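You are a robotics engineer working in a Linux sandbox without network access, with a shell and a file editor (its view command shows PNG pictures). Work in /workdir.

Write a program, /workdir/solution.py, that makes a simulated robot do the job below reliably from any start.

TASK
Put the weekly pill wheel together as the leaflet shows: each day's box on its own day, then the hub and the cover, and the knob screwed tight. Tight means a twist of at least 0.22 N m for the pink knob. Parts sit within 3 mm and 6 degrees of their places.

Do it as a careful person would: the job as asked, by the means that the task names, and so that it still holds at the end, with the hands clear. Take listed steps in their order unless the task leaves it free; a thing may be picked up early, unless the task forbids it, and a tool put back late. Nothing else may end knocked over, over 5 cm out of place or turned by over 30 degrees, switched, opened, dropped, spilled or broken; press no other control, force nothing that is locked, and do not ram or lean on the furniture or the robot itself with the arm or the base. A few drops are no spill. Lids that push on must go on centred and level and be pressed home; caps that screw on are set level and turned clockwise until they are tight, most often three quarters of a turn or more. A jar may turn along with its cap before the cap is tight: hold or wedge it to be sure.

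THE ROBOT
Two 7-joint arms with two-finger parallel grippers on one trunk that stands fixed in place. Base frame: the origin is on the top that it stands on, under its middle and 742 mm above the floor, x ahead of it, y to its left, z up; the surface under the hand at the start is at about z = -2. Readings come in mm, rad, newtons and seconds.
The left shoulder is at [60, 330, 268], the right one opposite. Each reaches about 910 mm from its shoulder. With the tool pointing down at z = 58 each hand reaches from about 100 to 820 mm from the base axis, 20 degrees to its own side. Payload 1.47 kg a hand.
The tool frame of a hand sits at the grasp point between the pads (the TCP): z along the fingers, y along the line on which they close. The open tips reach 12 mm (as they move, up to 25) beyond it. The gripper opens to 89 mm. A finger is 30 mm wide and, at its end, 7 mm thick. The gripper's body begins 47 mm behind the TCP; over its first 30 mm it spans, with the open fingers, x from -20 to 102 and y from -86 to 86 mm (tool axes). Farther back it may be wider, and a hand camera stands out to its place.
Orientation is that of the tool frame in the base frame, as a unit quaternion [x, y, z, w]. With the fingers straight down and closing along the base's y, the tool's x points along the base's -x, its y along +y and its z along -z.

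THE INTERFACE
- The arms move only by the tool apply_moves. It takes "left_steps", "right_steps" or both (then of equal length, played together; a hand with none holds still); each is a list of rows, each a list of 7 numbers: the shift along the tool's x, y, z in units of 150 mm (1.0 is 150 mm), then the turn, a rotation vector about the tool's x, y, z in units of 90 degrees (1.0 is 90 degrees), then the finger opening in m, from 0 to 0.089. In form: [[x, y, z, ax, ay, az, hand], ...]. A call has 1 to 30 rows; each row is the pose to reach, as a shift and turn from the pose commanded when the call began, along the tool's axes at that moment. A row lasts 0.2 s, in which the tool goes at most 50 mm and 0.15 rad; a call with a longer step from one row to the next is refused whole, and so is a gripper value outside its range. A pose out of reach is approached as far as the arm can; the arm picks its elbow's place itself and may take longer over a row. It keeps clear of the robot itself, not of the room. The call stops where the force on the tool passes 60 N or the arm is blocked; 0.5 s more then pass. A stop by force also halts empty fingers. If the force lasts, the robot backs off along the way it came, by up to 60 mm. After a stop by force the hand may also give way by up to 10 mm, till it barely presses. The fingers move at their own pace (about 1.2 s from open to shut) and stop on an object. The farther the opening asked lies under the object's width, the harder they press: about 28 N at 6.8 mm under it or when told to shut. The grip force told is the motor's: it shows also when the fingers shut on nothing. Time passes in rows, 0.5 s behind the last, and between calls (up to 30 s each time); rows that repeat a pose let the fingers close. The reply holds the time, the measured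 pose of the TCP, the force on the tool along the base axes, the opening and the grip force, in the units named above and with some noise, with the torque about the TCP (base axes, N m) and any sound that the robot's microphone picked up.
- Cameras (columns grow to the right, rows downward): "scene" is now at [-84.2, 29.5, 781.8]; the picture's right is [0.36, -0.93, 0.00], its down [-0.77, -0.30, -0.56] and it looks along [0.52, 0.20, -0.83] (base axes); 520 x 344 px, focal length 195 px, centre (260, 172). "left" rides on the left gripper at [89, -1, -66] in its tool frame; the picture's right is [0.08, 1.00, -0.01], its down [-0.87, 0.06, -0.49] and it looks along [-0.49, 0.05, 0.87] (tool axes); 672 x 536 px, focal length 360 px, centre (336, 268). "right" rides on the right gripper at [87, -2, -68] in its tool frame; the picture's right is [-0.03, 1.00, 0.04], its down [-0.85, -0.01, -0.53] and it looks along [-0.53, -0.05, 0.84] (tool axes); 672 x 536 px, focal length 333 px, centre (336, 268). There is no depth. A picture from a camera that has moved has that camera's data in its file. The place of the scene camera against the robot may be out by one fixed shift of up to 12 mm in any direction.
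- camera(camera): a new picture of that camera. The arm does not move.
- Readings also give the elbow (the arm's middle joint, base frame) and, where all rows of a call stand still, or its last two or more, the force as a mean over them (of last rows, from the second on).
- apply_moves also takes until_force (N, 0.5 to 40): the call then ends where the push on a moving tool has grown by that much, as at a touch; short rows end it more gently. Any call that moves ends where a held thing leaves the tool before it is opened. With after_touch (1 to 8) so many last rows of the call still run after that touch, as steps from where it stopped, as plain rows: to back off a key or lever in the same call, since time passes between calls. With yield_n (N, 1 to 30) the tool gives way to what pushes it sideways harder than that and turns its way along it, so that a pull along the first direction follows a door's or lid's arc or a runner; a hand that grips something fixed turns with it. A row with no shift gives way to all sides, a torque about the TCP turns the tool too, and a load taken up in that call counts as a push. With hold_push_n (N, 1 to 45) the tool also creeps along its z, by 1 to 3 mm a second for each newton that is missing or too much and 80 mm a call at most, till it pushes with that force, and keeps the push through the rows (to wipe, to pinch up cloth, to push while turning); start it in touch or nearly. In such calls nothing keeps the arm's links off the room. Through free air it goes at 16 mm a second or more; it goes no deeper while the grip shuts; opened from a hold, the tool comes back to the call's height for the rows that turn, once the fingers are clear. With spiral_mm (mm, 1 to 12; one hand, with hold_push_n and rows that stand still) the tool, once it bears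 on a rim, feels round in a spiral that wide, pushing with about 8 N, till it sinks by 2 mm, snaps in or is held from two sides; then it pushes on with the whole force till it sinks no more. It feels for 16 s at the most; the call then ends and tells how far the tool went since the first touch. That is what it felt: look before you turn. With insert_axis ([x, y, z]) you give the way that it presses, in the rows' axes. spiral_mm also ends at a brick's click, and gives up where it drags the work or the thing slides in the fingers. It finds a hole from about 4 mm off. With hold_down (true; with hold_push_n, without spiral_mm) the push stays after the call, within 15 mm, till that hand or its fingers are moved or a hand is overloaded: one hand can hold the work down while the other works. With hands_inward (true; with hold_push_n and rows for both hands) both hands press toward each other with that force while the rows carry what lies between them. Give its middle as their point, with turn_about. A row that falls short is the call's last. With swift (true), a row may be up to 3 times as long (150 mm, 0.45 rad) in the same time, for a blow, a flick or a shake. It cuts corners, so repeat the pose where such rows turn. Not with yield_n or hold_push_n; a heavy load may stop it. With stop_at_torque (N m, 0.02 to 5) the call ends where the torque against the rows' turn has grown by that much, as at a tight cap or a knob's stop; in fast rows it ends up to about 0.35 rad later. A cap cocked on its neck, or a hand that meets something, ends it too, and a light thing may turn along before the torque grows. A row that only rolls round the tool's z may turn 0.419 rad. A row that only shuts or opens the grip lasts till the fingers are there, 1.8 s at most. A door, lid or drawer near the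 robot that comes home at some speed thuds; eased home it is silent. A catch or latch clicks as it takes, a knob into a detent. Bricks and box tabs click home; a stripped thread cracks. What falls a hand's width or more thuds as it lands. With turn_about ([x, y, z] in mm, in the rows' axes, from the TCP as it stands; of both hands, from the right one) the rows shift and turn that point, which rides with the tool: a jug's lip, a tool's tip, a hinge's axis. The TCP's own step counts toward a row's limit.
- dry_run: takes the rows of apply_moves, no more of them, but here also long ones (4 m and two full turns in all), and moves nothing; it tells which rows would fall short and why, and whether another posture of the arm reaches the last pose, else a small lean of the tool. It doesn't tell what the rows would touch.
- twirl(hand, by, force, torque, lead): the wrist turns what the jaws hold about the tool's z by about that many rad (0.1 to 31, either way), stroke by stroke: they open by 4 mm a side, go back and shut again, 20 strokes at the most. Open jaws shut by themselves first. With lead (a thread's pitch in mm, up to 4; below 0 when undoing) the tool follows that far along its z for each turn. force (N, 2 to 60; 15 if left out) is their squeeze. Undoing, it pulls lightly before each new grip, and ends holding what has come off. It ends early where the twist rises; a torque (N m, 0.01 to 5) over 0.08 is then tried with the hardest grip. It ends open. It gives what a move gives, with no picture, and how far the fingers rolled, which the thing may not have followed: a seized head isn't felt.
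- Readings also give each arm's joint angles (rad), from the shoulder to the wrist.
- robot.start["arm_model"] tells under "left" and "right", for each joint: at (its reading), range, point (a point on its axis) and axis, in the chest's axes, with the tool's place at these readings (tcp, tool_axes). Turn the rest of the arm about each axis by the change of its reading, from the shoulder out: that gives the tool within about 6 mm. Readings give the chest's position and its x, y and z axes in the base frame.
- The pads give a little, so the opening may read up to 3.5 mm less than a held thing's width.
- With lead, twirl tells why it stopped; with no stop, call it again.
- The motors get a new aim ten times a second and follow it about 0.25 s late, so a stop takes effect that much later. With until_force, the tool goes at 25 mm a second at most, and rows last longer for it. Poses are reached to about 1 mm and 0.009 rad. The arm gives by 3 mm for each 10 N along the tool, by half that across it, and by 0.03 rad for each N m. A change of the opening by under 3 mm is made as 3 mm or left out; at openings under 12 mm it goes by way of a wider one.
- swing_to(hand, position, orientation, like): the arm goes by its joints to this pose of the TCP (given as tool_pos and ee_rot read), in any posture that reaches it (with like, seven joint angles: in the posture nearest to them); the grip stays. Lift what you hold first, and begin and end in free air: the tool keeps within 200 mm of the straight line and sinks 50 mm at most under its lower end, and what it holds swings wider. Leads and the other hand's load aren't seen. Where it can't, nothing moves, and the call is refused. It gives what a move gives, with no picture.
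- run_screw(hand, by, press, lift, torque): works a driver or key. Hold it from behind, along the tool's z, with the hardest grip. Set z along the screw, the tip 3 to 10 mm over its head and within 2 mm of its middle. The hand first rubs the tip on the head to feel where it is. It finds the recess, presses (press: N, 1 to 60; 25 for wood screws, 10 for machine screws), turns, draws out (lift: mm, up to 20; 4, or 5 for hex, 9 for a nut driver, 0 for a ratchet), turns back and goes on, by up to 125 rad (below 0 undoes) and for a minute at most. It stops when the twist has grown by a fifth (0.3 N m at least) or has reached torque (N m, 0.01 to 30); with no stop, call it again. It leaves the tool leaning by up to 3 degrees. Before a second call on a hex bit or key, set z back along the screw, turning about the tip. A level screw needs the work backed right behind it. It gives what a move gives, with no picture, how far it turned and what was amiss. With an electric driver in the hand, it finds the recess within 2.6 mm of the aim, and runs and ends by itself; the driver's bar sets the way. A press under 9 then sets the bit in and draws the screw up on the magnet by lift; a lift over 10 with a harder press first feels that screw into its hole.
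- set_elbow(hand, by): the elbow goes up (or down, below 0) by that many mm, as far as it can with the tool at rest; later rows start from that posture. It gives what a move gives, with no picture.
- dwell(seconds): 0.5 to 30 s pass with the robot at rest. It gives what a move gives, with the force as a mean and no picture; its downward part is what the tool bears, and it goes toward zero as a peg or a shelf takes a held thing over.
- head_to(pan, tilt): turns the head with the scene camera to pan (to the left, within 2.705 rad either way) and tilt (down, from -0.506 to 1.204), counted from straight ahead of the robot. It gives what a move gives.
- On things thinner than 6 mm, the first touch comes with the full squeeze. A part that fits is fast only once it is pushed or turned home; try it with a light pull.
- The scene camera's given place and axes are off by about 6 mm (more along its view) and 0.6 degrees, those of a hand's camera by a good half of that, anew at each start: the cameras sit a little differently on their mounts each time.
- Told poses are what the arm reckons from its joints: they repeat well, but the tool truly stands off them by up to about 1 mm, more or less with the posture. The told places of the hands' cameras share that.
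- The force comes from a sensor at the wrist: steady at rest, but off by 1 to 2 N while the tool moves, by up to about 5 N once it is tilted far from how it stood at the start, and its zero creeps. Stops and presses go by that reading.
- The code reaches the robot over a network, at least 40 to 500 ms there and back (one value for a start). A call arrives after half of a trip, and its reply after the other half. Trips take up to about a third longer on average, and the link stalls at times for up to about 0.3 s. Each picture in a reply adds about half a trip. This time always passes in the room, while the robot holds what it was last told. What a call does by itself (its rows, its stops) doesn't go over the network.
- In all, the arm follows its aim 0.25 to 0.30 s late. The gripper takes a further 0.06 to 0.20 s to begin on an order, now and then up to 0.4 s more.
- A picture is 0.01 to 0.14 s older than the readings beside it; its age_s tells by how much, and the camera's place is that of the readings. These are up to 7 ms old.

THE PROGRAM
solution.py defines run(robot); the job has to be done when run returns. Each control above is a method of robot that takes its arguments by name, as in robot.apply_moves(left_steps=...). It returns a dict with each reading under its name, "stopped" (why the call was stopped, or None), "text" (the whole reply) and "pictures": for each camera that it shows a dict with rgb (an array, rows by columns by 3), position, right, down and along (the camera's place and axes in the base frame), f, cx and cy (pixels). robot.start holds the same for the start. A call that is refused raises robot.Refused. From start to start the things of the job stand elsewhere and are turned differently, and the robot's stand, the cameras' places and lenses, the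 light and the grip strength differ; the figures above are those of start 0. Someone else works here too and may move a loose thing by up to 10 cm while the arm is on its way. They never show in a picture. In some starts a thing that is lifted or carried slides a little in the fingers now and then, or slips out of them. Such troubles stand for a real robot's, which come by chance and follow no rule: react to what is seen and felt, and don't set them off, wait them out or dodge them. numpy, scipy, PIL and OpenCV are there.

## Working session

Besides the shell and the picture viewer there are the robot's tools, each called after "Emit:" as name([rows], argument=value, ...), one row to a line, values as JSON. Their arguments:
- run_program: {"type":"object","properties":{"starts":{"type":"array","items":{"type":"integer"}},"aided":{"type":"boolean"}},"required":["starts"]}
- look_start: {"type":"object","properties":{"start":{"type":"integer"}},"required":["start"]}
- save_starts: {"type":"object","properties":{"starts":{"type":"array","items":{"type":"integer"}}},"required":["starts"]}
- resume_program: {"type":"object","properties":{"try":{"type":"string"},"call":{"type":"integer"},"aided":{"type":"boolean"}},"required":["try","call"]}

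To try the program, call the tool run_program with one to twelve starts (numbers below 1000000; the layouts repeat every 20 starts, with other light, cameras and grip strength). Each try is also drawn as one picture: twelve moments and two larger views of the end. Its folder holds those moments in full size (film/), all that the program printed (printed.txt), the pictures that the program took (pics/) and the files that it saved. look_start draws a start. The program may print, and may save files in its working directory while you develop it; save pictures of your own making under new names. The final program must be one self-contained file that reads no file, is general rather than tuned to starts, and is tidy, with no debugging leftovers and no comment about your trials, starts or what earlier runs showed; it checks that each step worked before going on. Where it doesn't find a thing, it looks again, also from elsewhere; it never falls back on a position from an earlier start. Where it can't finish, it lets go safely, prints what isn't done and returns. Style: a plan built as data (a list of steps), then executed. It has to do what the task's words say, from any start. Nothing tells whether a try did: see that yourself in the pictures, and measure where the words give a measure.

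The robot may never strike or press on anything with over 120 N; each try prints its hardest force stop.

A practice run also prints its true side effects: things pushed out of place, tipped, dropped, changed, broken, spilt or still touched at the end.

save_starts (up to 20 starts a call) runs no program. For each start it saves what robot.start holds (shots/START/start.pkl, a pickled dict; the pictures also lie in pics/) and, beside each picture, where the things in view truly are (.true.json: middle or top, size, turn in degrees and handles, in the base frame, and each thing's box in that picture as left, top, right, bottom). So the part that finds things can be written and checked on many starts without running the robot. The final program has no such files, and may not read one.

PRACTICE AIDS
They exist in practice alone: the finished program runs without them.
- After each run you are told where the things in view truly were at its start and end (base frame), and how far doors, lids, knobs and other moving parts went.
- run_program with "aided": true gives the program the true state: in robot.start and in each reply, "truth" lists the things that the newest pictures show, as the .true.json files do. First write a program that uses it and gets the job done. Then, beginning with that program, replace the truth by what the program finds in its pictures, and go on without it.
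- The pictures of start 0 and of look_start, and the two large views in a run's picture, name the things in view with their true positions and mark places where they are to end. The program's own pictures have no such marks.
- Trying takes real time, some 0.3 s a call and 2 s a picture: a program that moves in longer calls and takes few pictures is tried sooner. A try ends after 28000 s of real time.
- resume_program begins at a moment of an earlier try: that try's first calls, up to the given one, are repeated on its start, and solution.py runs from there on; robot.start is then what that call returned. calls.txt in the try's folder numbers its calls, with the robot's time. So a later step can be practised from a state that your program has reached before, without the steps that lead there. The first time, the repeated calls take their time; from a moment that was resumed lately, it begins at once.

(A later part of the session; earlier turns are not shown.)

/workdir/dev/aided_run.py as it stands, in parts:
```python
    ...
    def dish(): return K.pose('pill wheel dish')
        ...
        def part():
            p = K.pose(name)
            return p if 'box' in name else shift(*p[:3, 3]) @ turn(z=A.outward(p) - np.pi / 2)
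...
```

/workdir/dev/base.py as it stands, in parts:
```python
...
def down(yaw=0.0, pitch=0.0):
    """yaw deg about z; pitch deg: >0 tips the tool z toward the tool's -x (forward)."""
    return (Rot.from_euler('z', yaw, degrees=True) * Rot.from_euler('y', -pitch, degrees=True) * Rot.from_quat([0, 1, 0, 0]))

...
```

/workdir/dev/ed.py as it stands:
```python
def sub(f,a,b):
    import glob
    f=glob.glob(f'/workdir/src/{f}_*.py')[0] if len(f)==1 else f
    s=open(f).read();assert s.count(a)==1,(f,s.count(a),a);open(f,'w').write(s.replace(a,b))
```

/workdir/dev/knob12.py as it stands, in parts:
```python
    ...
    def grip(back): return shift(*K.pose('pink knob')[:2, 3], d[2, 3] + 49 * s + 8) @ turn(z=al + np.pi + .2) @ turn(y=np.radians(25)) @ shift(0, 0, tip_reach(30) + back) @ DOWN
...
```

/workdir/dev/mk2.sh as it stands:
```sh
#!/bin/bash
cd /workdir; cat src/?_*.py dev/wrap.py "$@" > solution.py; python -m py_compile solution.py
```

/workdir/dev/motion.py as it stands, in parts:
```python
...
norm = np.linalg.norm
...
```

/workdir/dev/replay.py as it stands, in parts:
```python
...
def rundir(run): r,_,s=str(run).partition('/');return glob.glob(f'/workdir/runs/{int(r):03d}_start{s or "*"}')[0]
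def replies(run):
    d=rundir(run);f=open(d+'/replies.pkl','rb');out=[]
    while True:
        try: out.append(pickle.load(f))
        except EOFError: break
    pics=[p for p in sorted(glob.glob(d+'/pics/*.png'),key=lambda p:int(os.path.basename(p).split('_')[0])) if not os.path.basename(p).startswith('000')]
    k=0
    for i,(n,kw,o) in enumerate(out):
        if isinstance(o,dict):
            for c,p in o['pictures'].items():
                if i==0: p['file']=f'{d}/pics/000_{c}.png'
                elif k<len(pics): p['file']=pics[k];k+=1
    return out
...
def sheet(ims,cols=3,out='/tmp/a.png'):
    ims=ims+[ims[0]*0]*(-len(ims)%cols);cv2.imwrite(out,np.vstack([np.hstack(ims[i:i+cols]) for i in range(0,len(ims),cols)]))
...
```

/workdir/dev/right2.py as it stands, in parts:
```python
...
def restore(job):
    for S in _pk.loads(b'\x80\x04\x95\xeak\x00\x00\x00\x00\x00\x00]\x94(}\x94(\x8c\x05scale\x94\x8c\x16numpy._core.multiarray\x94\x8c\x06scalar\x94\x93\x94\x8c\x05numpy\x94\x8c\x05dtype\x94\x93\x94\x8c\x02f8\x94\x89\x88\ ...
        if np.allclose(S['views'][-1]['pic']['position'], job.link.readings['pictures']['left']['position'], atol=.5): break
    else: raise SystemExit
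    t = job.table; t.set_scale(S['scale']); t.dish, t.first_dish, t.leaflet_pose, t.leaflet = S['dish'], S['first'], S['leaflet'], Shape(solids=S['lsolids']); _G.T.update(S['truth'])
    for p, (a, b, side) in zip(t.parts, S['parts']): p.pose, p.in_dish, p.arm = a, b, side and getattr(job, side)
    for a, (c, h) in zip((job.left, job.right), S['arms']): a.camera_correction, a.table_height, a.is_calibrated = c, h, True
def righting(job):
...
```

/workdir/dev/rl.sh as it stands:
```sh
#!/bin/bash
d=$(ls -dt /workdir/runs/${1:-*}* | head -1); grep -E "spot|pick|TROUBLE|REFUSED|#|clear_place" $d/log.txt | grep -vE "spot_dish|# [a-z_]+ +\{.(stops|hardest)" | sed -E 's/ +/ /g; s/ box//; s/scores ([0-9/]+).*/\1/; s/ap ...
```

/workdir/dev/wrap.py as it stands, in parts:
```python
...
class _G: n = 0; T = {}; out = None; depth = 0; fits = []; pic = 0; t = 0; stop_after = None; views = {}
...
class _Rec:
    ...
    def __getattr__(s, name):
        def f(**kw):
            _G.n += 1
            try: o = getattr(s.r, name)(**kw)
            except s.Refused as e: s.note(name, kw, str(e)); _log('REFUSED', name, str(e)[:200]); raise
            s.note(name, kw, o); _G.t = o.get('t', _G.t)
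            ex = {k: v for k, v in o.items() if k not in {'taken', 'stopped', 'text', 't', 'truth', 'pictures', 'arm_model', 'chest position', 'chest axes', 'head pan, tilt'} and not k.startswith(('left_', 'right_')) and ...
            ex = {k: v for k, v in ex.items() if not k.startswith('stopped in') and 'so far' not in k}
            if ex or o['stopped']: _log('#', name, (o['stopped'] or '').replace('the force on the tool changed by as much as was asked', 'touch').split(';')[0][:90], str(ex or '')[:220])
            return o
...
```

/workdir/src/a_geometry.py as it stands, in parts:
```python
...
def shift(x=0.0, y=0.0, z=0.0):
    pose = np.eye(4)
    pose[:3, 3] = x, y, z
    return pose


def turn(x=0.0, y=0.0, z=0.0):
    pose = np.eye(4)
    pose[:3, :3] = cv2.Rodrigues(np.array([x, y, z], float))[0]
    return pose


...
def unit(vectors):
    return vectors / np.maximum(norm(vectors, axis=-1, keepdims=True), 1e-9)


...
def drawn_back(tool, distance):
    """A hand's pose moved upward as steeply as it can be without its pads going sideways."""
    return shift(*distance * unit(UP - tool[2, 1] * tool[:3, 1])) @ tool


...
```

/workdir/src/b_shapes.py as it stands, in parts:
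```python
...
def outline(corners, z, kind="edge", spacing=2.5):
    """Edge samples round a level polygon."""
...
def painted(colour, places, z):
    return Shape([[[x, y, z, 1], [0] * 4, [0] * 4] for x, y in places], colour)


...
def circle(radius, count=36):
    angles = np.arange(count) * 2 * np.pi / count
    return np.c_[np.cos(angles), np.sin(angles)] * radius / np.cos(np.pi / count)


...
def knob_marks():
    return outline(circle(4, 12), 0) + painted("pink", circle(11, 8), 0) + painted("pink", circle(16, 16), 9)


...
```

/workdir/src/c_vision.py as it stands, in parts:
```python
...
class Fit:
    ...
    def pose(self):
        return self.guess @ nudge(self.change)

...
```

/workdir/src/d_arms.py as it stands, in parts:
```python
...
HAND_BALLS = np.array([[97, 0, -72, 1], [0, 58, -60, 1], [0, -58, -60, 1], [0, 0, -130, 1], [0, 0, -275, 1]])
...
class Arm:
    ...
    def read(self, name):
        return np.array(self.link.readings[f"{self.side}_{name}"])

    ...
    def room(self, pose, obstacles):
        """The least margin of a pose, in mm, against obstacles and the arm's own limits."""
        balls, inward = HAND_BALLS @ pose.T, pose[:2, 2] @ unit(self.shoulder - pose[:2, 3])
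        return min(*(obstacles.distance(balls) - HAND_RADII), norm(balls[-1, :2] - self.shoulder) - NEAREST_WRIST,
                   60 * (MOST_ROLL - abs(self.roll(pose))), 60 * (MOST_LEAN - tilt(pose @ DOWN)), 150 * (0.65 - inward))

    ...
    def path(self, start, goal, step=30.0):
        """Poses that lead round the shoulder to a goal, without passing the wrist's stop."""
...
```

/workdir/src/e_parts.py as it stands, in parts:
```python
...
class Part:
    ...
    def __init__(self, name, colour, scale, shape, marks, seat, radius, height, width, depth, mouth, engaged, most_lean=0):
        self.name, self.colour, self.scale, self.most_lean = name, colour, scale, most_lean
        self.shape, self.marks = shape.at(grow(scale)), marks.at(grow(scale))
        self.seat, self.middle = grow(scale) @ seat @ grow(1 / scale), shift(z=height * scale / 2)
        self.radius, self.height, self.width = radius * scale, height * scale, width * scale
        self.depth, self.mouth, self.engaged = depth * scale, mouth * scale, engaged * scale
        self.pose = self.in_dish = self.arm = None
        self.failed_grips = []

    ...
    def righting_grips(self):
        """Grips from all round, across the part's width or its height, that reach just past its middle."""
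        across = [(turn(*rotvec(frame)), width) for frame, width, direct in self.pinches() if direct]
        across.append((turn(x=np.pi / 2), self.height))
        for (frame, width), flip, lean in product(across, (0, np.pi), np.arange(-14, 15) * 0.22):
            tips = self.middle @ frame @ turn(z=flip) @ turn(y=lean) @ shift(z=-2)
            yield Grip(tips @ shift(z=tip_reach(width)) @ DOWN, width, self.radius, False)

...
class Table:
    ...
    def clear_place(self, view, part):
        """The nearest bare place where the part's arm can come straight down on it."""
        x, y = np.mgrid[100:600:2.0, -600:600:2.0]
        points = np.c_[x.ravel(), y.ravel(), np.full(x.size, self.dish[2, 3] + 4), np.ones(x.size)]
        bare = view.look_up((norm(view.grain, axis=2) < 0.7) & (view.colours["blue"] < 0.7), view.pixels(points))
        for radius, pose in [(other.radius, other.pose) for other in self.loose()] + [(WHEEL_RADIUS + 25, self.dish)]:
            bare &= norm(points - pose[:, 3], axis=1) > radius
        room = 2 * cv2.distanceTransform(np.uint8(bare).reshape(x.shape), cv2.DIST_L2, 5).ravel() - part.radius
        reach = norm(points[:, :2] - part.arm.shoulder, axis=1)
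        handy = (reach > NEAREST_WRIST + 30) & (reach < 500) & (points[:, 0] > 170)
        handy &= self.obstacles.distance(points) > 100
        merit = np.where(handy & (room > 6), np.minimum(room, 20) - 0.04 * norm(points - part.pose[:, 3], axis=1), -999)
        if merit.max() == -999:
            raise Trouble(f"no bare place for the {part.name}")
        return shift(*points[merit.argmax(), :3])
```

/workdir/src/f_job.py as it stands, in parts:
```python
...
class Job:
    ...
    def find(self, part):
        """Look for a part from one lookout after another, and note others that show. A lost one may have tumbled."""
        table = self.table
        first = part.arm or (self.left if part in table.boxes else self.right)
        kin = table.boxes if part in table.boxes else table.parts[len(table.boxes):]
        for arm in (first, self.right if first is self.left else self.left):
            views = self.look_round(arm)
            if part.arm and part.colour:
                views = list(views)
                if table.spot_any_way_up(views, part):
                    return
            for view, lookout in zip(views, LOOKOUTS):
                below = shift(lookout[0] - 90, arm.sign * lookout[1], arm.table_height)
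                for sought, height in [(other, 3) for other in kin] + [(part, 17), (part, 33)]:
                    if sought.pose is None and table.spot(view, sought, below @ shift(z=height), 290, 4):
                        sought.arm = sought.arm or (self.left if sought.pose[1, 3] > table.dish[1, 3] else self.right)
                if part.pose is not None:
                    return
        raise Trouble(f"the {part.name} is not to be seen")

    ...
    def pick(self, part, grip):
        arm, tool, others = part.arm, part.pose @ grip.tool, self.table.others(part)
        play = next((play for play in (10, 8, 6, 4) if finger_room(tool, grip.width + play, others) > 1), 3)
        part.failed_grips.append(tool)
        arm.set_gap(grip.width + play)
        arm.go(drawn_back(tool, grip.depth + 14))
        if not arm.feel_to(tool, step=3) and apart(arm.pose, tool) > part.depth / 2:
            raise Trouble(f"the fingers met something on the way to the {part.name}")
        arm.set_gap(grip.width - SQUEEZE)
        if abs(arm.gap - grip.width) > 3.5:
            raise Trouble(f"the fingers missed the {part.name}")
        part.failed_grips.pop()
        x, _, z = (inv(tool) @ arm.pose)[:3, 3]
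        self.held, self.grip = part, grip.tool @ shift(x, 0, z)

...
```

```bash
cd /workdir && python - <<'E'
exec(open('/workdir/dev/ed.py').read())
sub('b','''    return outline(circle(4, 12), 0) + painted("pink", circle(11, 8), 0) + painted("pink", circle(16, 16), 9)''','''    hole = outline(circle(4, 12), 0) + painted("print", circle(4, 8), 0) + painted("pink", circle(11, 8), 0)
    return hole + painted("plain", circle(4, 8), 21) + painted("pink", circle(16, 16), 9)''')
sub('d','''        balls, inward = HAND_BALLS @ pose.T, pose[:2, 2] @ unit(self.shoulder - pose[:2, 3])
''','''        balls, fingers = HAND_BALLS @ pose.T, pose[:2, 2]
        wrist_out = max(fingers @ unit(self.shoulder - pose[:2, 3]), -self.sign * fingers[1])
''')
sub('d','0.65 - inward','0.65 - wrist_out')
sub('e','width, self.radius, False)','width, self.height / 2 + 2, False)')
sub('f','drawn_back(tool, grip.depth + 14)','drawn_back(tool, 2 * grip.depth + 6)')
sub('f','> part.depth / 2:','> grip.depth / 2:')
sub('e','self.pose = self.in_dish = self.arm = None','self.pose = self.first_pose = self.in_dish = self.arm = None')
sub('f','''                        sought.arm = sought.arm or (self.left if sought.pose[1, 3] > table.dish[1, 3] else self.right)
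''','''                        if sought.arm is None:
                            sought.arm = self.left if sought.pose[1, 3] > table.dish[1, 3] else self.right
                            sought.first_pose = sought.pose
''')
sub('e','''        """The nearest bare place where the part's arm can come straight down on it."""''','''        """A bare place, near where the part first lay, on which its arm can come straight down."""''')
sub('e','''        merit = np.where(handy & (room > 6), np.minimum(room, 20) - 0.04 * norm(points - part.pose[:, 3], axis=1), -999)
''','''        away = norm(points - part.first_pose[:, 3], axis=1)
        merit = np.where(handy & (room > 6), np.minimum(room, 20) - 0.04 * away, -999)
''')
import sys;sys.path.insert(0,'dev')
from replay import *
import re
ims=[]
for run in ('54','55','56','50/208','50/209','50/210'):
    R=replies(run);c=[int(l.split()[0]) for l in open(rundir(run)+'/log.txt') if ' spot hub True' in l][-1]
    o=R[c][2];x=[x for x in o['truth'] if 'hub' in x['name']][0];p=list(o['pictures'].values())[0]
    d=np.subtract(x['centre'],p['position']);z=d@p['along'];u,v=d@p['right']/z*p['f']+p['cx'],d@p['down']/z*p['f']+p['cy'];s=240/(50*p['f']/z)
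    im=cv2.warpAffine(cv2.imread(p['file']),np.array([[s,0,120-u*s],[0,s,120-v*s]]),(240,240),flags=cv2.INTER_CUBIC);cv2.putText(im,f'{run} {x["tilt"]}',(3,14),0,.45,(255,0,255),1);ims.append(im)
sheet(ims,3)
E
```

```text
(no output)
```

View /tmp/a.png

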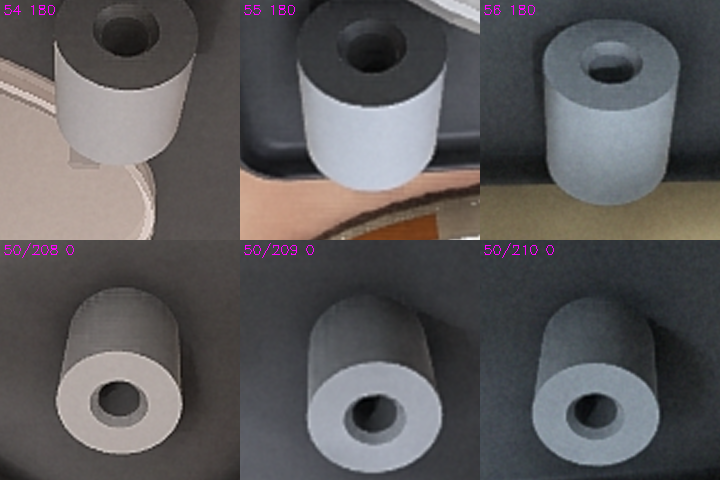

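```bash
cd /workdir && for r in 054 055 056; do grep -E "(spot|pick|up) hub" runs/${r}_*/log.txt | cut -c1-120; done; ls runs/054_*/pics | head -4; python - <<'E'
import sys;sys.path.insert(0,'dev')
from replay import *
R=replies('54');print(sum(len(o['pictures']) for n,k,o in R if isinstance(o,dict)),len(glob.glob(rundir('54')+'/pics/*.png')))
E
```

```text
   9   spot_any_way_up hub True at [ 373.4 -130.4   12. ] tilt 89.8/90 err [ 1.4  3.1 13. ] scores 86/100
  54   spot hub True at [ 372.2 -133.2   14.7] tilt 89.9/90 err [ 0.2  0.3 15.7] scores 81/100
  58   pick hub lean 0.03 w 27 to 0.77 False roll -0.05 gap -0.04 room 76.25
  74    spot_any_way_up hub True at [ 332.1 -164.7    6.1] tilt 90.6/90 err [ 0.   1.9 16.1] scores 86/100
  79   spot hub True at [ 332.6 -165.6    6.8] tilt 90.4/90 err [ 0.1  0.9 16.8] scores 86/100
  83   pick hub lean 0.48 w 25 to 0.00 False roll -2.09 gap -0.41 room 45.76
  95   spot hub True at [ 369.7 -205.2   -6. ] tilt 0.0/180 err [-0.3 -0.2 -1. ] scores 93/100 22/100
  99   pick hub lean 0.01 w 25 to 0.00 True roll 0.13 gap -0.41 room 77.51
   9   spot_any_way_up hub True at [ 437.6 -109.     9.4] tilt 87.0/90 err [ 1.2 -1.  13.4] scores 57/100 56/100
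 228   spot hub True at [ 437.  -107.3   11.6] tilt 90.4/90 err [-0.1  0.6 15.6] scores 80/100
 232   pick hub lean 0.48 w 26 to 0.00 False roll -1.99 gap -1.04 room 49.12
 245   spot hub True at [ 515.7 -230.2   -5.2] tilt 0.0/180 err [-0.3 -0.2 -0.2] scores 83/100 23/100
 249   pick hub lean 0.00 w 26 to 0.00 True roll -0.22 gap -1.04 room 71.35
   9   spot_any_way_up hub True at [ 390.1 -322.6   14. ] tilt 89.8/90 err [-0.9  0.3 15. ] scores 86/100 85/100
 311   spot hub True at [ 390.5 -323.2   13.9] tilt 89.9/90 err [-0.2 -0.2 14.9] scores 91/100
 315   pick hub lean 0.26 w 26 to 0.22 False roll 1.54 gap -1.08 room 62.68
 326   spot hub True at [ 432.  -293.     1.2] tilt 0.0/180 err [ 0.   0.  -0.8] scores 88/100 20/100
 330   pick hub lean 0.01 w 26 to 0.00 True roll -0.10 gap -1.08 room 65.86
231_left.json
231_left.png
234_right.json
234_right.png
30 30
```

```bash
cd /workdir && python - <<'E'
exec(open('/workdir/dev/ed.py').read())
sub('e','''        """Grips from all round, across the part's width or its height, that reach just past its middle."""''','''        """Grips from all round that reach just past the middle. A flat part can be tipped over by its faces, too."""''')
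sub('e','''        across.append((turn(x=np.pi / 2), self.height))
''','''        if self.height < self.width:
            across.append((turn(x=np.pi / 2), self.height))
''')
sub('dev/right2.py',"    for a, (c, h) in zip(","    for p in t.parts: p.first_pose = shift(*_G.T['day box tray' if p in t.boxes else 'cover tray']['centre']) @ shift(y=0 if p in t.boxes else -80)\n    for a, (c, h) in zip(")
E
dev/mk2.sh dev/right2.py
```

```text
(no output)
```

Emit:
resume_program(try="050_start205", call=175, aided=true)

```text
start 205: the program ran to its end; ended at 1124 s after 321 calls; force stops 0; side effects: none; picture: runs/057_start205/film.png
truly, at the start (base frame, mm): pill wheel dish middle [312.0, 27.0, 27.0], turned -111.0 degrees; red day box middle [341.0, 293.0, 15.0], turned 171.0 degrees; orange day box middle [247.0, 309.0, 15.0], turned -88.0 degrees; yellow day box middle [343.0, 203.0, 15.0], turned 174.0 degrees; green day box middle [268.0, 212.0, 15.0], turned 116.0 degrees; teal day box middle [403.0, 188.0, 15.0], turned 120.0 degrees; blue day box middle [429.0, 287.0, 15.0], turned -15.0 degrees; purple day box middle [330.0, 395.0, 15.0], turned 180.0 degrees; gray hub middle [339.0, -352.0, 15.0], turned 117.0 degrees; clear cover middle [384.0, -259.0, 12.0], turned 89.0 degrees; pink knob middle [452.0, -356.0, 11.0], turned 179.0 degrees; cover tray middle [388.0, -275.0, 2.0], turned -88.0 degrees; day box tray middle [339.0, 295.0, 3.0], turned -89.0 degrees; pill wheel leaflet middle [612.0, 110.0, 130.0], turned -81.0 degrees
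truly, at the end (base frame, mm): pill wheel dish middle [312.0, 25.0, 27.0], turned -112.0 degrees; red day box middle [294.0, 223.0, 15.0], turned 120.0 degrees; orange day box middle [359.0, 120.0, 15.0], turned -127.0 degrees; yellow day box middle [350.0, 385.0, 15.0], turned 31.0 degrees; green day box middle [289.0, 72.0, 22.0], turned -149.0 degrees; teal day box middle [429.0, 499.0, 17.0], turned 1.0 degrees; blue day box middle [291.0, 315.0, 15.0], turned 91.0 degrees; purple day box middle [376.0, 276.0, 15.0], turned 119.0 degrees; gray hub middle [342.0, -215.0, 24.0], turned 129.0 degrees; clear cover middle [385.0, -259.0, 12.0], turned 89.0 degrees; pink knob middle [444.0, -358.0, 11.0], turned 66.0 degrees; cover tray middle [388.0, -275.0, 2.0], turned -88.0 degrees; day box tray middle [339.0, 295.0, 3.0], turned -89.0 degrees; blue pajama top middle [276.0, 566.0, 23.0], its own corners (two of the hem, then the upper outer ends) [[297.0, 580.0, 9.0], [274.0, 585.0, -2.0], [202.0, 645.0, -2.0], [311.0, 470.0, -1.0]], the middle of its top edge [227.0, 541.0, -1.0], 21% lying open; pill wheel leaflet middle [612.0, 110.0, 130.0], turned -81.0 degrees
blue box 32 -> 0 troubles 0
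yellow box 90 -> 0 troubles 0
red box 90 -> 0 troubles 0
purple box 90 -> 0 troubles 0
teal box 180 -> FAILED troubles 2
knob 180 -> 0 troubles 0
the pill wheel is put together
```

Emit:
resume_program(try="050_start209", call=169, aided=true)

```text
start 209: the program ran to its end; ended at 876 s after 236 calls; force stops 0; side effects: none; picture: runs/058_start209/film.png
truly, at the start (base frame, mm): pill wheel dish middle [382.0, 19.0, 25.0], turned 95.0 degrees; red day box middle [331.0, 352.0, 13.0], turned 139.0 degrees; orange day box middle [397.0, 213.0, 13.0], turned 67.0 degrees; yellow day box middle [401.0, 276.0, 13.0], turned 117.0 degrees; green day box middle [337.0, 275.0, 13.0], turned -175.0 degrees; teal day box middle [259.0, 214.0, 13.0], turned -176.0 degrees; blue day box middle [239.0, 303.0, 13.0], turned -86.0 degrees; purple day box middle [331.0, 204.0, 13.0], turned -109.0 degrees; gray hub middle [367.0, -333.0, 13.0], turned 40.0 degrees; clear cover middle [385.0, -205.0, 10.0], turned -54.0 degrees; pink knob middle [432.0, -313.0, 10.0], turned -100.0 degrees; cover tray middle [386.0, -227.0, 1.0], turned -84.0 degrees; pill wheel leaflet middle [586.0, 139.0, 128.0], turned -88.0 degrees; day box tray middle [328.0, 291.0, 1.0], turned -88.0 degrees
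truly, at the end (base frame, mm): pill wheel dish middle [382.0, 19.0, 25.0], turned 95.0 degrees; red day box middle [364.0, 369.0, 13.0], turned 92.0 degrees; orange day box middle [376.0, 220.0, 13.0], turned -61.0 degrees; yellow day box middle [190.0, 79.0, 9.0], turned 32.0 degrees; green day box middle [276.0, 46.0, 14.0], turned 0.0 degrees; teal day box middle [260.0, 214.0, 13.0], turned -176.0 degrees; blue day box middle [435.0, 497.0, 9.0], turned 150.0 degrees; purple day box middle [326.0, 213.0, 13.0], turned -119.0 degrees; gray hub middle [431.0, -308.0, 13.0], turned -165.0 degrees; clear cover middle [388.0, -200.0, 10.0], turned -53.0 degrees; pink knob middle [385.0, -321.0, 10.0], turned 38.0 degrees; cover tray middle [386.0, -227.0, 1.0], turned -84.0 degrees; day box tray middle [328.0, 291.0, 1.0], turned -88.0 degrees; blue pajama top middle [279.0, 572.0, 17.0], its own corners (two of the hem, then the upper outer ends) [[298.0, 585.0, 3.0], [276.0, 589.0, -4.0], [209.0, 652.0, -4.0], [311.0, 472.0, 10.0]], the middle of its top edge [228.0, 547.0, -3.0], 23% lying open; pill wheel leaflet middle [587.0, 139.0, 128.0], turned -89.0 degrees
red box 90 -> 0 troubles 0
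blue box 90 -> 0 troubles 0
yellow box 159 -> 0 troubles 1
green box 18 -> 18 troubles 0
knob 90 -> 0 troubles 0
hub 90 -> 180 troubles 0
the pill wheel is put together
```

Emit:
resume_program(try="050_start210", call=183, aided=true)

```text
start 210: the program ran to its end; ended at 1137 s after 318 calls; force stops 0; side effects: none; picture: runs/059_start210/film.png
truly, at the start (base frame, mm): pill wheel dish middle [268.0, 52.0, 28.0], turned 27.0 degrees; red day box middle [290.0, 244.0, 15.0], turned -69.0 degrees; orange day box middle [374.0, 230.0, 15.0], turned 62.0 degrees; yellow day box middle [287.0, 336.0, 15.0], turned -71.0 degrees; green day box middle [358.0, 330.0, 15.0], turned -76.0 degrees; teal day box middle [300.0, 409.0, 15.0], turned 171.0 degrees; blue day box middle [218.0, 331.0, 15.0], turned -34.0 degrees; purple day box middle [218.0, 226.0, 15.0], turned 36.0 degrees; gray hub middle [301.0, -291.0, 16.0], turned 2.0 degrees; clear cover middle [344.0, -165.0, 13.0], turned 52.0 degrees; pink knob middle [418.0, -302.0, 12.0], turned -31.0 degrees; pill wheel leaflet middle [567.0, 75.0, 131.0], turned -89.0 degrees; day box tray middle [287.0, 318.0, 3.0], turned -87.0 degrees; cover tray middle [350.0, -205.0, 4.0], turned -82.0 degrees; blue pajama top middle [238.0, 570.0, 28.0], its own corners (two of the hem, then the upper outer ends) [[261.0, 582.0, 10.0], [238.0, 588.0, 0.0], [167.0, 649.0, -1.0], [277.0, 474.0, 14.0]], the middle of its top edge [189.0, 545.0, 0.0], 22% lying open
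truly, at the end (base frame, mm): pill wheel dish middle [267.0, 52.0, 28.0], turned 28.0 degrees; red day box middle [448.0, 477.0, 12.0], turned -148.0 degrees; orange day box middle [390.0, 555.0, 12.0], turned 33.0 degrees; yellow day box middle [349.0, 141.0, 12.0], turned 55.0 degrees; green day box middle [226.0, 81.0, 17.0], turned -126.0 degrees; teal day box middle [291.0, 355.0, 15.0], turned 89.0 degrees; blue day box middle [318.0, 271.0, 15.0], turned -64.0 degrees; purple day box middle [248.0, 216.0, 15.0], turned -13.0 degrees; gray hub middle [332.0, -304.0, 16.0], turned 166.0 degrees; clear cover middle [346.0, -168.0, 13.0], turned 53.0 degrees; pink knob middle [396.0, -180.0, 21.0], turned -39.0 degrees; cover tray middle [350.0, -205.0, 4.0], turned -82.0 degrees; day box tray middle [285.0, 316.0, 3.0], turned -86.0 degrees; blue pajama top middle [238.0, 569.0, 28.0], its own corners (two of the hem, then the upper outer ends) [[262.0, 582.0, 10.0], [238.0, 588.0, 0.0], [167.0, 649.0, -1.0], [277.0, 474.0, 14.0]], the middle of its top edge [190.0, 545.0, 0.0], 22% lying open; pill wheel leaflet middle [567.0, 75.0, 131.0], turned -89.0 degrees
blue box 161 -> 0 troubles 0
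red box 168 -> 0 troubles 0
orange box 180 -> 0 troubles 0
teal box 180 -> 0 troubles 0
hub 90 -> 180 troubles 0
the pill wheel is put together
```

Emit:
resume_program(try="050_start203", call=200, aided=true)

```text
start 203: the program ran to its end; ended at 1497 s after 339 calls; force stops 0; side effects: none; picture: runs/060_start203/film.png
truly, at the start (base frame, mm): pill wheel dish middle [266.0, 89.0, 19.0], turned -103.0 degrees; red day box middle [324.0, 251.0, 7.0], turned 94.0 degrees; orange day box middle [420.0, 356.0, 7.0], turned 101.0 degrees; yellow day box middle [346.0, 439.0, 7.0], turned 81.0 degrees; green day box middle [258.0, 277.0, 7.0], turned -30.0 degrees; teal day box middle [423.0, 271.0, 7.0], turned 88.0 degrees; blue day box middle [344.0, 353.0, 7.0], turned -85.0 degrees; purple day box middle [254.0, 362.0, 7.0], turned -41.0 degrees; gray hub middle [246.0, -317.0, 8.0], turned 62.0 degrees; clear cover middle [274.0, -174.0, 5.0], turned -31.0 degrees; pink knob middle [314.0, -300.0, 5.0], turned -167.0 degrees; pill wheel leaflet middle [570.0, 79.0, 124.0], turned -95.0 degrees; cover tray middle [282.0, -209.0, -3.0], turned -85.0 degrees; day box tray middle [342.0, 341.0, -4.0], turned -94.0 degrees; blue pajama top middle [332.0, 632.0, 21.0], its own corners (two of the hem, then the upper outer ends) [[357.0, 640.0, 3.0], [335.0, 650.0, -8.0], [276.0, 723.0, -8.0], [354.0, 531.0, 7.0]], the middle of its top edge [280.0, 616.0, -8.0], 22% lying open
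truly, at the end (base frame, mm): pill wheel dish middle [266.0, 88.0, 19.0], turned -104.0 degrees; red day box middle [343.0, 389.0, 7.0], turned -56.0 degrees; yellow day box middle [286.0, 129.0, 8.0], turned 154.0 degrees; green day box middle [311.0, 98.0, 8.0], turned 101.0 degrees; teal day box middle [413.0, 421.0, 7.0], turned 60.0 degrees; blue day box middle [376.0, 304.0, 7.0], turned 35.0 degrees; purple day box middle [290.0, 314.0, 7.0], turned 2.0 degrees; gray hub middle [301.0, -92.0, 11.0], turned 135.0 degrees; clear cover middle [274.0, -174.0, 5.0], turned -30.0 degrees; pink knob middle [332.0, -174.0, 13.0], turned 151.0 degrees; cover tray middle [282.0, -209.0, -3.0], turned -86.0 degrees; pill wheel leaflet middle [570.0, 79.0, 124.0], turned -95.0 degrees; day box tray middle [341.0, 340.0, -4.0], turned -94.0 degrees; blue pajama top middle [332.0, 632.0, 21.0], its own corners (two of the hem, then the upper outer ends) [[357.0, 640.0, 3.0], [335.0, 650.0, -8.0], [276.0, 723.0, -8.0], [354.0, 531.0, 7.0]], the middle of its top edge [280.0, 616.0, -8.0], 22% lying open
red box 178 -> 0 troubles 0
blue box 90 -> 0 troubles 0
teal box 90 -> 0 troubles 0
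orange box 180 -> FAILED troubles 2
hub 22 -> 22 troubles 0
the pill wheel is put together
```

```bash
cd /workdir && for r in 057 058 059 060; do echo == $r; dev/rl.sh $r 1 400 | grep -vE "touch *$" | grep -E "TROUBLE the|TROUBLE no|#|REF" | cut -c1-130 | head -12; done
```

```text
== 057
 177 TROUBLE the fingers met something on the way to the teal
 221 # apply_moves {'left hand out of reach, approached as far as the arm can': "row 8 (row 8: the arm would meet the robot's body
 221 TROUBLE the teal could not be carried to its place
 253 # apply_moves {'left hand out of reach, approached as far as the arm can': "row 9 (row 9: the arm would meet the robot's body
 253 TROUBLE the teal could not be carried to its place
== 058
 117 # apply_moves {'left hand out of reach, approached as far as the arm can': "row 1 (row 1: the arm would meet the robot's body
 117 TROUBLE the left hand did not get to its place
== 059
== 060
 285 TROUBLE the orange is not where it was seen
 305 TROUBLE the orange is not to be seen
 325 TROUBLE the orange is not to be seen
```

```bash
cd /workdir && ls . src dev && wc -l src/* && cat src/a_geometry.py src/b_shapes.py
```

```text
.:
__pycache__
data
dev
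pics
runs
shots
solution.py
src
start0

dev:
aid1.py
aided_run.py
aided_v1.py
base.py
clear.py
crop.py
dist.py
ed.py
exp1.py
exp2.py
fric.py
full_test.py
held_data.py
held_test.py
hues.py
inject.py
knob10.py
knob11.py
knob12.py
knob2.py
knob3.py
knob4.py
knob5.py
knob6.py
knob7.py
knob8.py
knob9.py
lg.sh
m1.py
m2.py
m3.py
mk.sh
mk2.sh
mont.py
motion.py
moves.py
off.py
pic.py
probe.py
replay.py
res.py
right.py
right2.py
rl.sh
scatter.py
slides.py
summ.py
t1.py
t2.py
t3.py
t4.py
t5.py
t6.py
t7.py
t8.py
tum.py
tum1.py
tum2.py
tum3.py
tum4.py
tum5.py
tumble_data.py
tw.py
two.sh
vis0.py
wrap.py

src:
a_geometry.py
b_shapes.py
c_vision.py
d_arms.py
e_parts.py
f_job.py
   89 src/a_geometry.py
  168 src/b_shapes.py
  218 src/c_vision.py
  135 src/d_arms.py
  255 src/e_parts.py
  554 src/f_job.py
 1419 total
"""Put the weekly pill wheel together: seven day boxes, hub, cover, and the knob screwed tight.

Lengths are in mm, angles in rad, poses are 4 x 4 matrices in the base frame. Things are found
by fitting their outlines to the edges and colours in the pictures.
"""
from collections import namedtuple
from contextlib import suppress
from functools import cached_property
from itertools import product

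import cv2
import numpy as np
from numpy.linalg import inv, norm
from scipy.ndimage import gaussian_filter, maximum_filter
from scipy.spatial.transform import Rotation

UP = np.array([0.0, 0.0, 1.0])


# ---------------------------------------------------------------------------------- poses

def shift(x=0.0, y=0.0, z=0.0):
    pose = np.eye(4)
    pose[:3, 3] = x, y, z
    return pose


def turn(x=0.0, y=0.0, z=0.0):
    pose = np.eye(4)
    pose[:3, :3] = cv2.Rodrigues(np.array([x, y, z], float))[0]
    return pose


def grow(factor):
    return np.diag([factor, factor, factor, 1.0])


def nudge(six):
    return shift(*six[:3]) @ turn(*six[3:6])


def rotvec(pose):
    return Rotation.from_matrix(pose[:3, :3]).as_rotvec()


def wrap(angle):
    return (angle + np.pi) % (2 * np.pi) - np.pi


def bearing(vector):
    return np.arctan2(vector[1], vector[0])


def unit(vectors):
    return vectors / np.maximum(norm(vectors, axis=-1, keepdims=True), 1e-9)


def tilt(pose):
    return np.arccos(np.clip(pose[2, 2], -1, 1))


def lean_and_heading(pose):
    """Split a turn into a lean of its z axis (rotation vector) and a heading about that axis."""
    lean = unit(np.cross(UP, pose[:3, 2])) * tilt(pose)
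    return lean, bearing((turn(*-lean) @ pose)[:3, 0])


def apart(a, b):
    return norm(a[:3, 3] - b[:3, 3])


DOWN = turn(x=np.pi)


def hand_pose(x, y, z, heading):
    """Fingers straight down, the hand's camera standing out toward heading."""
    return shift(x, y, z) @ turn(z=heading) @ DOWN


def drawn_back(tool, distance):
    """A hand's pose moved upward as steeply as it can be without its pads going sideways."""
    return shift(*distance * unit(UP - tool[2, 1] * tool[:3, 1])) @ tool


def tip_reach(gap):
    """How far the finger tips stand beyond the TCP; they swing on 55 mm links."""
    return np.sqrt(55.0 ** 2 - (gap / 2 - 9.0) ** 2) - 30.0


# ---------------------------------------------------------------------------------- shapes

class Shape:
    """What a camera can see of a thing.

    samples: for each a point, the direction of its edge and, on a round flank, the normal.
    kinds: for each sample a spot's colour, or "top" (an edge that shows from all sides), "foot" (one that is
    easily mistaken for those behind it) or "edge".
    solids: convex bodies, each given by its bounding planes.
    """
    EDGES = ("top", "edge", "foot")

    def __init__(self, samples=(), kinds="edge", solids=()):
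        self.samples = np.reshape(samples, (-1, 3, 4))
        self.kinds, self.solids = np.broadcast_to(kinds, len(self.samples)), list(solids)

    def __add__(self, other):
        return Shape(np.r_[self.samples, other.samples], np.r_[self.kinds, other.kinds], self.solids + other.solids)

    def at(self, pose):
        back = inv(pose)
        return Shape(self.samples @ pose.T, self.kinds, [planes @ back for planes in self.solids])

    @property
    def plain(self):
        chosen = np.isin(self.kinds, ("top", "edge"))
        return Shape(self.samples[chosen], self.kinds[chosen], self.solids)

    @property
    def edges(self):
        return self.samples[np.isin(self.kinds, self.EDGES)]

    @property
    def spots(self):
        return {kind: self.samples[self.kinds == kind] for kind in np.setdiff1d(self.kinds, self.EDGES)}

    def distance(self, points):
        """About how far each point lies outside the solids."""
        return np.min([np.full(len(points), 999.0)] + [(points @ planes.T).max(1) for planes in self.solids], axis=0)


def outline(corners, z, kind="edge", spacing=2.5):
    """Edge samples round a level polygon."""
    samples = []
    for a, b in zip(corners, np.roll(corners, -1, axis=0)):
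        count = max(1, round(norm(b - a) / spacing))
        samples += [[[*(a + (b - a) * (i + 0.5) / count), z, 1], [*unit(b - a), 0, 0], [0] * 4] for i in range(count)]
    return Shape(samples, kind)


def uprights(corners, low, high, flank=False):
    """Upright edges at a polygon's corners; those of a round flank show only against the background."""
    return Shape([[[*corner, z, 1], [0, 0, 1, 0], [*unit(corner) * flank, 0, 0]]
                  for corner in corners for z in np.arange(low + 2, high - 1, 3.0)])


def painted(colour, places, z):
    return Shape([[[x, y, z, 1], [0] * 4, [0] * 4] for x, y in places], colour)


def solid(corners, low, high):
    normals = unit(np.roll(corners, -1, axis=0) - corners) @ [[0, -1], [1, 0]]
    sides = np.c_[normals, np.zeros(len(corners)), -(normals * corners).sum(1)]
    return Shape(solids=[np.r_[sides, [[0, 0, 1, -high], [0, 0, -1, low]]]])


def circle(radius, count=36):
    angles = np.arange(count) * 2 * np.pi / count
    return np.c_[np.cos(angles), np.sin(angles)] * radius / np.cos(np.pi / count)


def oblong(x0, x1, y0, y1):
    return np.array([[x0, y0], [x1, y0], [x1, y1], [x0, y1]], float)


def drum(radius, low, high):
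    return uprights(circle(radius), low, high, flank=True) + solid(circle(radius, 18), low, high)


def ground(height):
    return Shape(solids=[np.array([[0, 0, 1, -height]])])


# The wheel at its nominal size; its true size is measured. The days run clockwise from Monday, along x.
DAYS = ("red", "orange", "yellow", "green", "teal", "blue", "purple")
SECTOR = 2 * np.pi / len(DAYS)
WHEEL_RADIUS, FLOOR, LIDS, COVER_PLATE, POST_TOP, BOX_MIDDLE = 78.0, 5.0, 32.0, 36.5, 60.0, 50.55
BESIDE_LETTERS = [(35, 0), (39, 8), (39, -8), (44, 0), (45, 13), (45, -13), (66, 13), (66, -13)]


def wedge(inner, outer, inset):
    """A day's outline: flat inside, round outside, its sides set in from the rays between the days."""
    half_width = inner * np.tan(SECTOR / 2) - inset / np.cos(SECTOR / 2)
    angles = np.linspace(-1, 1, 9) * (SECTOR / 2 - np.arcsin(inset / outer))
    return np.r_[[[inner, -half_width]], outer * np.c_[np.cos(angles), np.sin(angles)], [[inner, half_width]]]


def day_turn(colour):
    return turn(z=-SECTOR * DAYS.index(colour))


def label_shape(colour):
    """A day's coloured label on the dish's floor."""
    return (outline(wedge(31, 71.6, 4.1), 5.1, "top") + painted(colour, BESIDE_LETTERS, 5.1)).at(day_turn(colour))


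def dish_shape():
    shape = outline(circle(77.7, 96), 15.1) + outline(circle(24.2, 60), 13) + outline(circle(3.1, 12), POST_TOP)
    shape += drum(4, FLOOR, POST_TOP - 1.5) + solid(circle(77, 21), -40, FLOOR - 1)
    for day in range(7):
        shape += solid(oblong(24.3, 26.3, -12, 12), 0, 13).at(turn(z=day * SECTOR))
        shape += solid(oblong(26, 75, -1, 1), 0, 13).at(turn(z=(day + 0.5) * SECTOR))
    for third in range(21):
        shape += solid(oblong(74.3, 77.3, -11.7, 11.7), 0, 14.5).at(turn(z=third * SECTOR / 3))
    return shape


def box_shape(colour):
    corners = wedge(27.6, 73.5, 1.9)
    shape = outline(corners, 27, "top") + outline(corners, 1, "foot") + uprights(corners[[0, 1, -2, -1]], 2, 24)
    return (shape + solid(corners, 0, 27) + painted(colour, BESIDE_LETTERS, 27)).at(shift(-BOX_MIDDLE))


def box_marks(colour):
    """What tells a box's faces apart: the letters on the lid, the seam under it, and the plain bottom."""
    corners, letters = wedge(27.6, 73.5, 1.9), list(product((54, 59), range(-12, 13, 6)))
    lid = painted("print", letters, 27) + outline(corners, 23)
    bottom = painted("plain", letters, 0) + painted(colour, BESIDE_LETTERS, 0)
    return (lid + bottom + outline(corners, 12, colour, spacing=10)).at(shift(-BOX_MIDDLE))


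def hub_shape():
    return outline(circle(13), 28, "top") + outline(circle(6, 18), 28, "top") + outline(circle(13), 0) + drum(13, 0, 28)


def hub_marks():
    return outline(circle(6, 18), 0)


def cover_shape():
    boss = outline(circle(19), 22, "top") + outline(circle(4.5, 18), 22, "top") + solid(circle(19, 18), 10, 22)
    return boss + outline(circle(77.8, 48), 6, "top", spacing=10) + outline(circle(75.2, 48), 6, spacing=10)


def knob_shape():
    top = outline(circle(12.9, 18), 21, "top", spacing=5) + outline(circle(16), 18, "top") + painted("pink", circle(9, 8), 21)
    return top + outline(circle(16), 0.3) + drum(16, 0, 18) + solid(circle(13, 18), 0, 21)


def knob_marks():
    hole = outline(circle(4, 12), 0) + painted("print", circle(4, 8), 0) + painted("pink", circle(11, 8), 0)
    return hole + painted("plain", circle(4, 8), 21) + painted("pink", circle(16, 16), 9)


def leaflet_shape():
    """The leaflet's face with its last drawing, leaning away from the middle of its foot."""
    face = oblong(0, 297, -210, 210)
    lines = outline(face, 0, "top", spacing=10) + outline(circle(45) + (62, -150), 0, "top", spacing=10)
    paper = painted("white", product((6, 120, 250), range(-200, 201, 100)), 0)
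    return (lines + paper + solid(face, -300, 0)).at(turn(y=np.radians(-62)))


def finger_shape(gap):
    tip, pad = tip_reach(gap), gap / 2
    finger = solid(oblong(-15, 15, pad, pad + 14), tip - 42, tip) + solid(oblong(-18, 18, pad + 4, 86), -50, tip - 20)
    return finger + finger.at(turn(z=np.pi))
```

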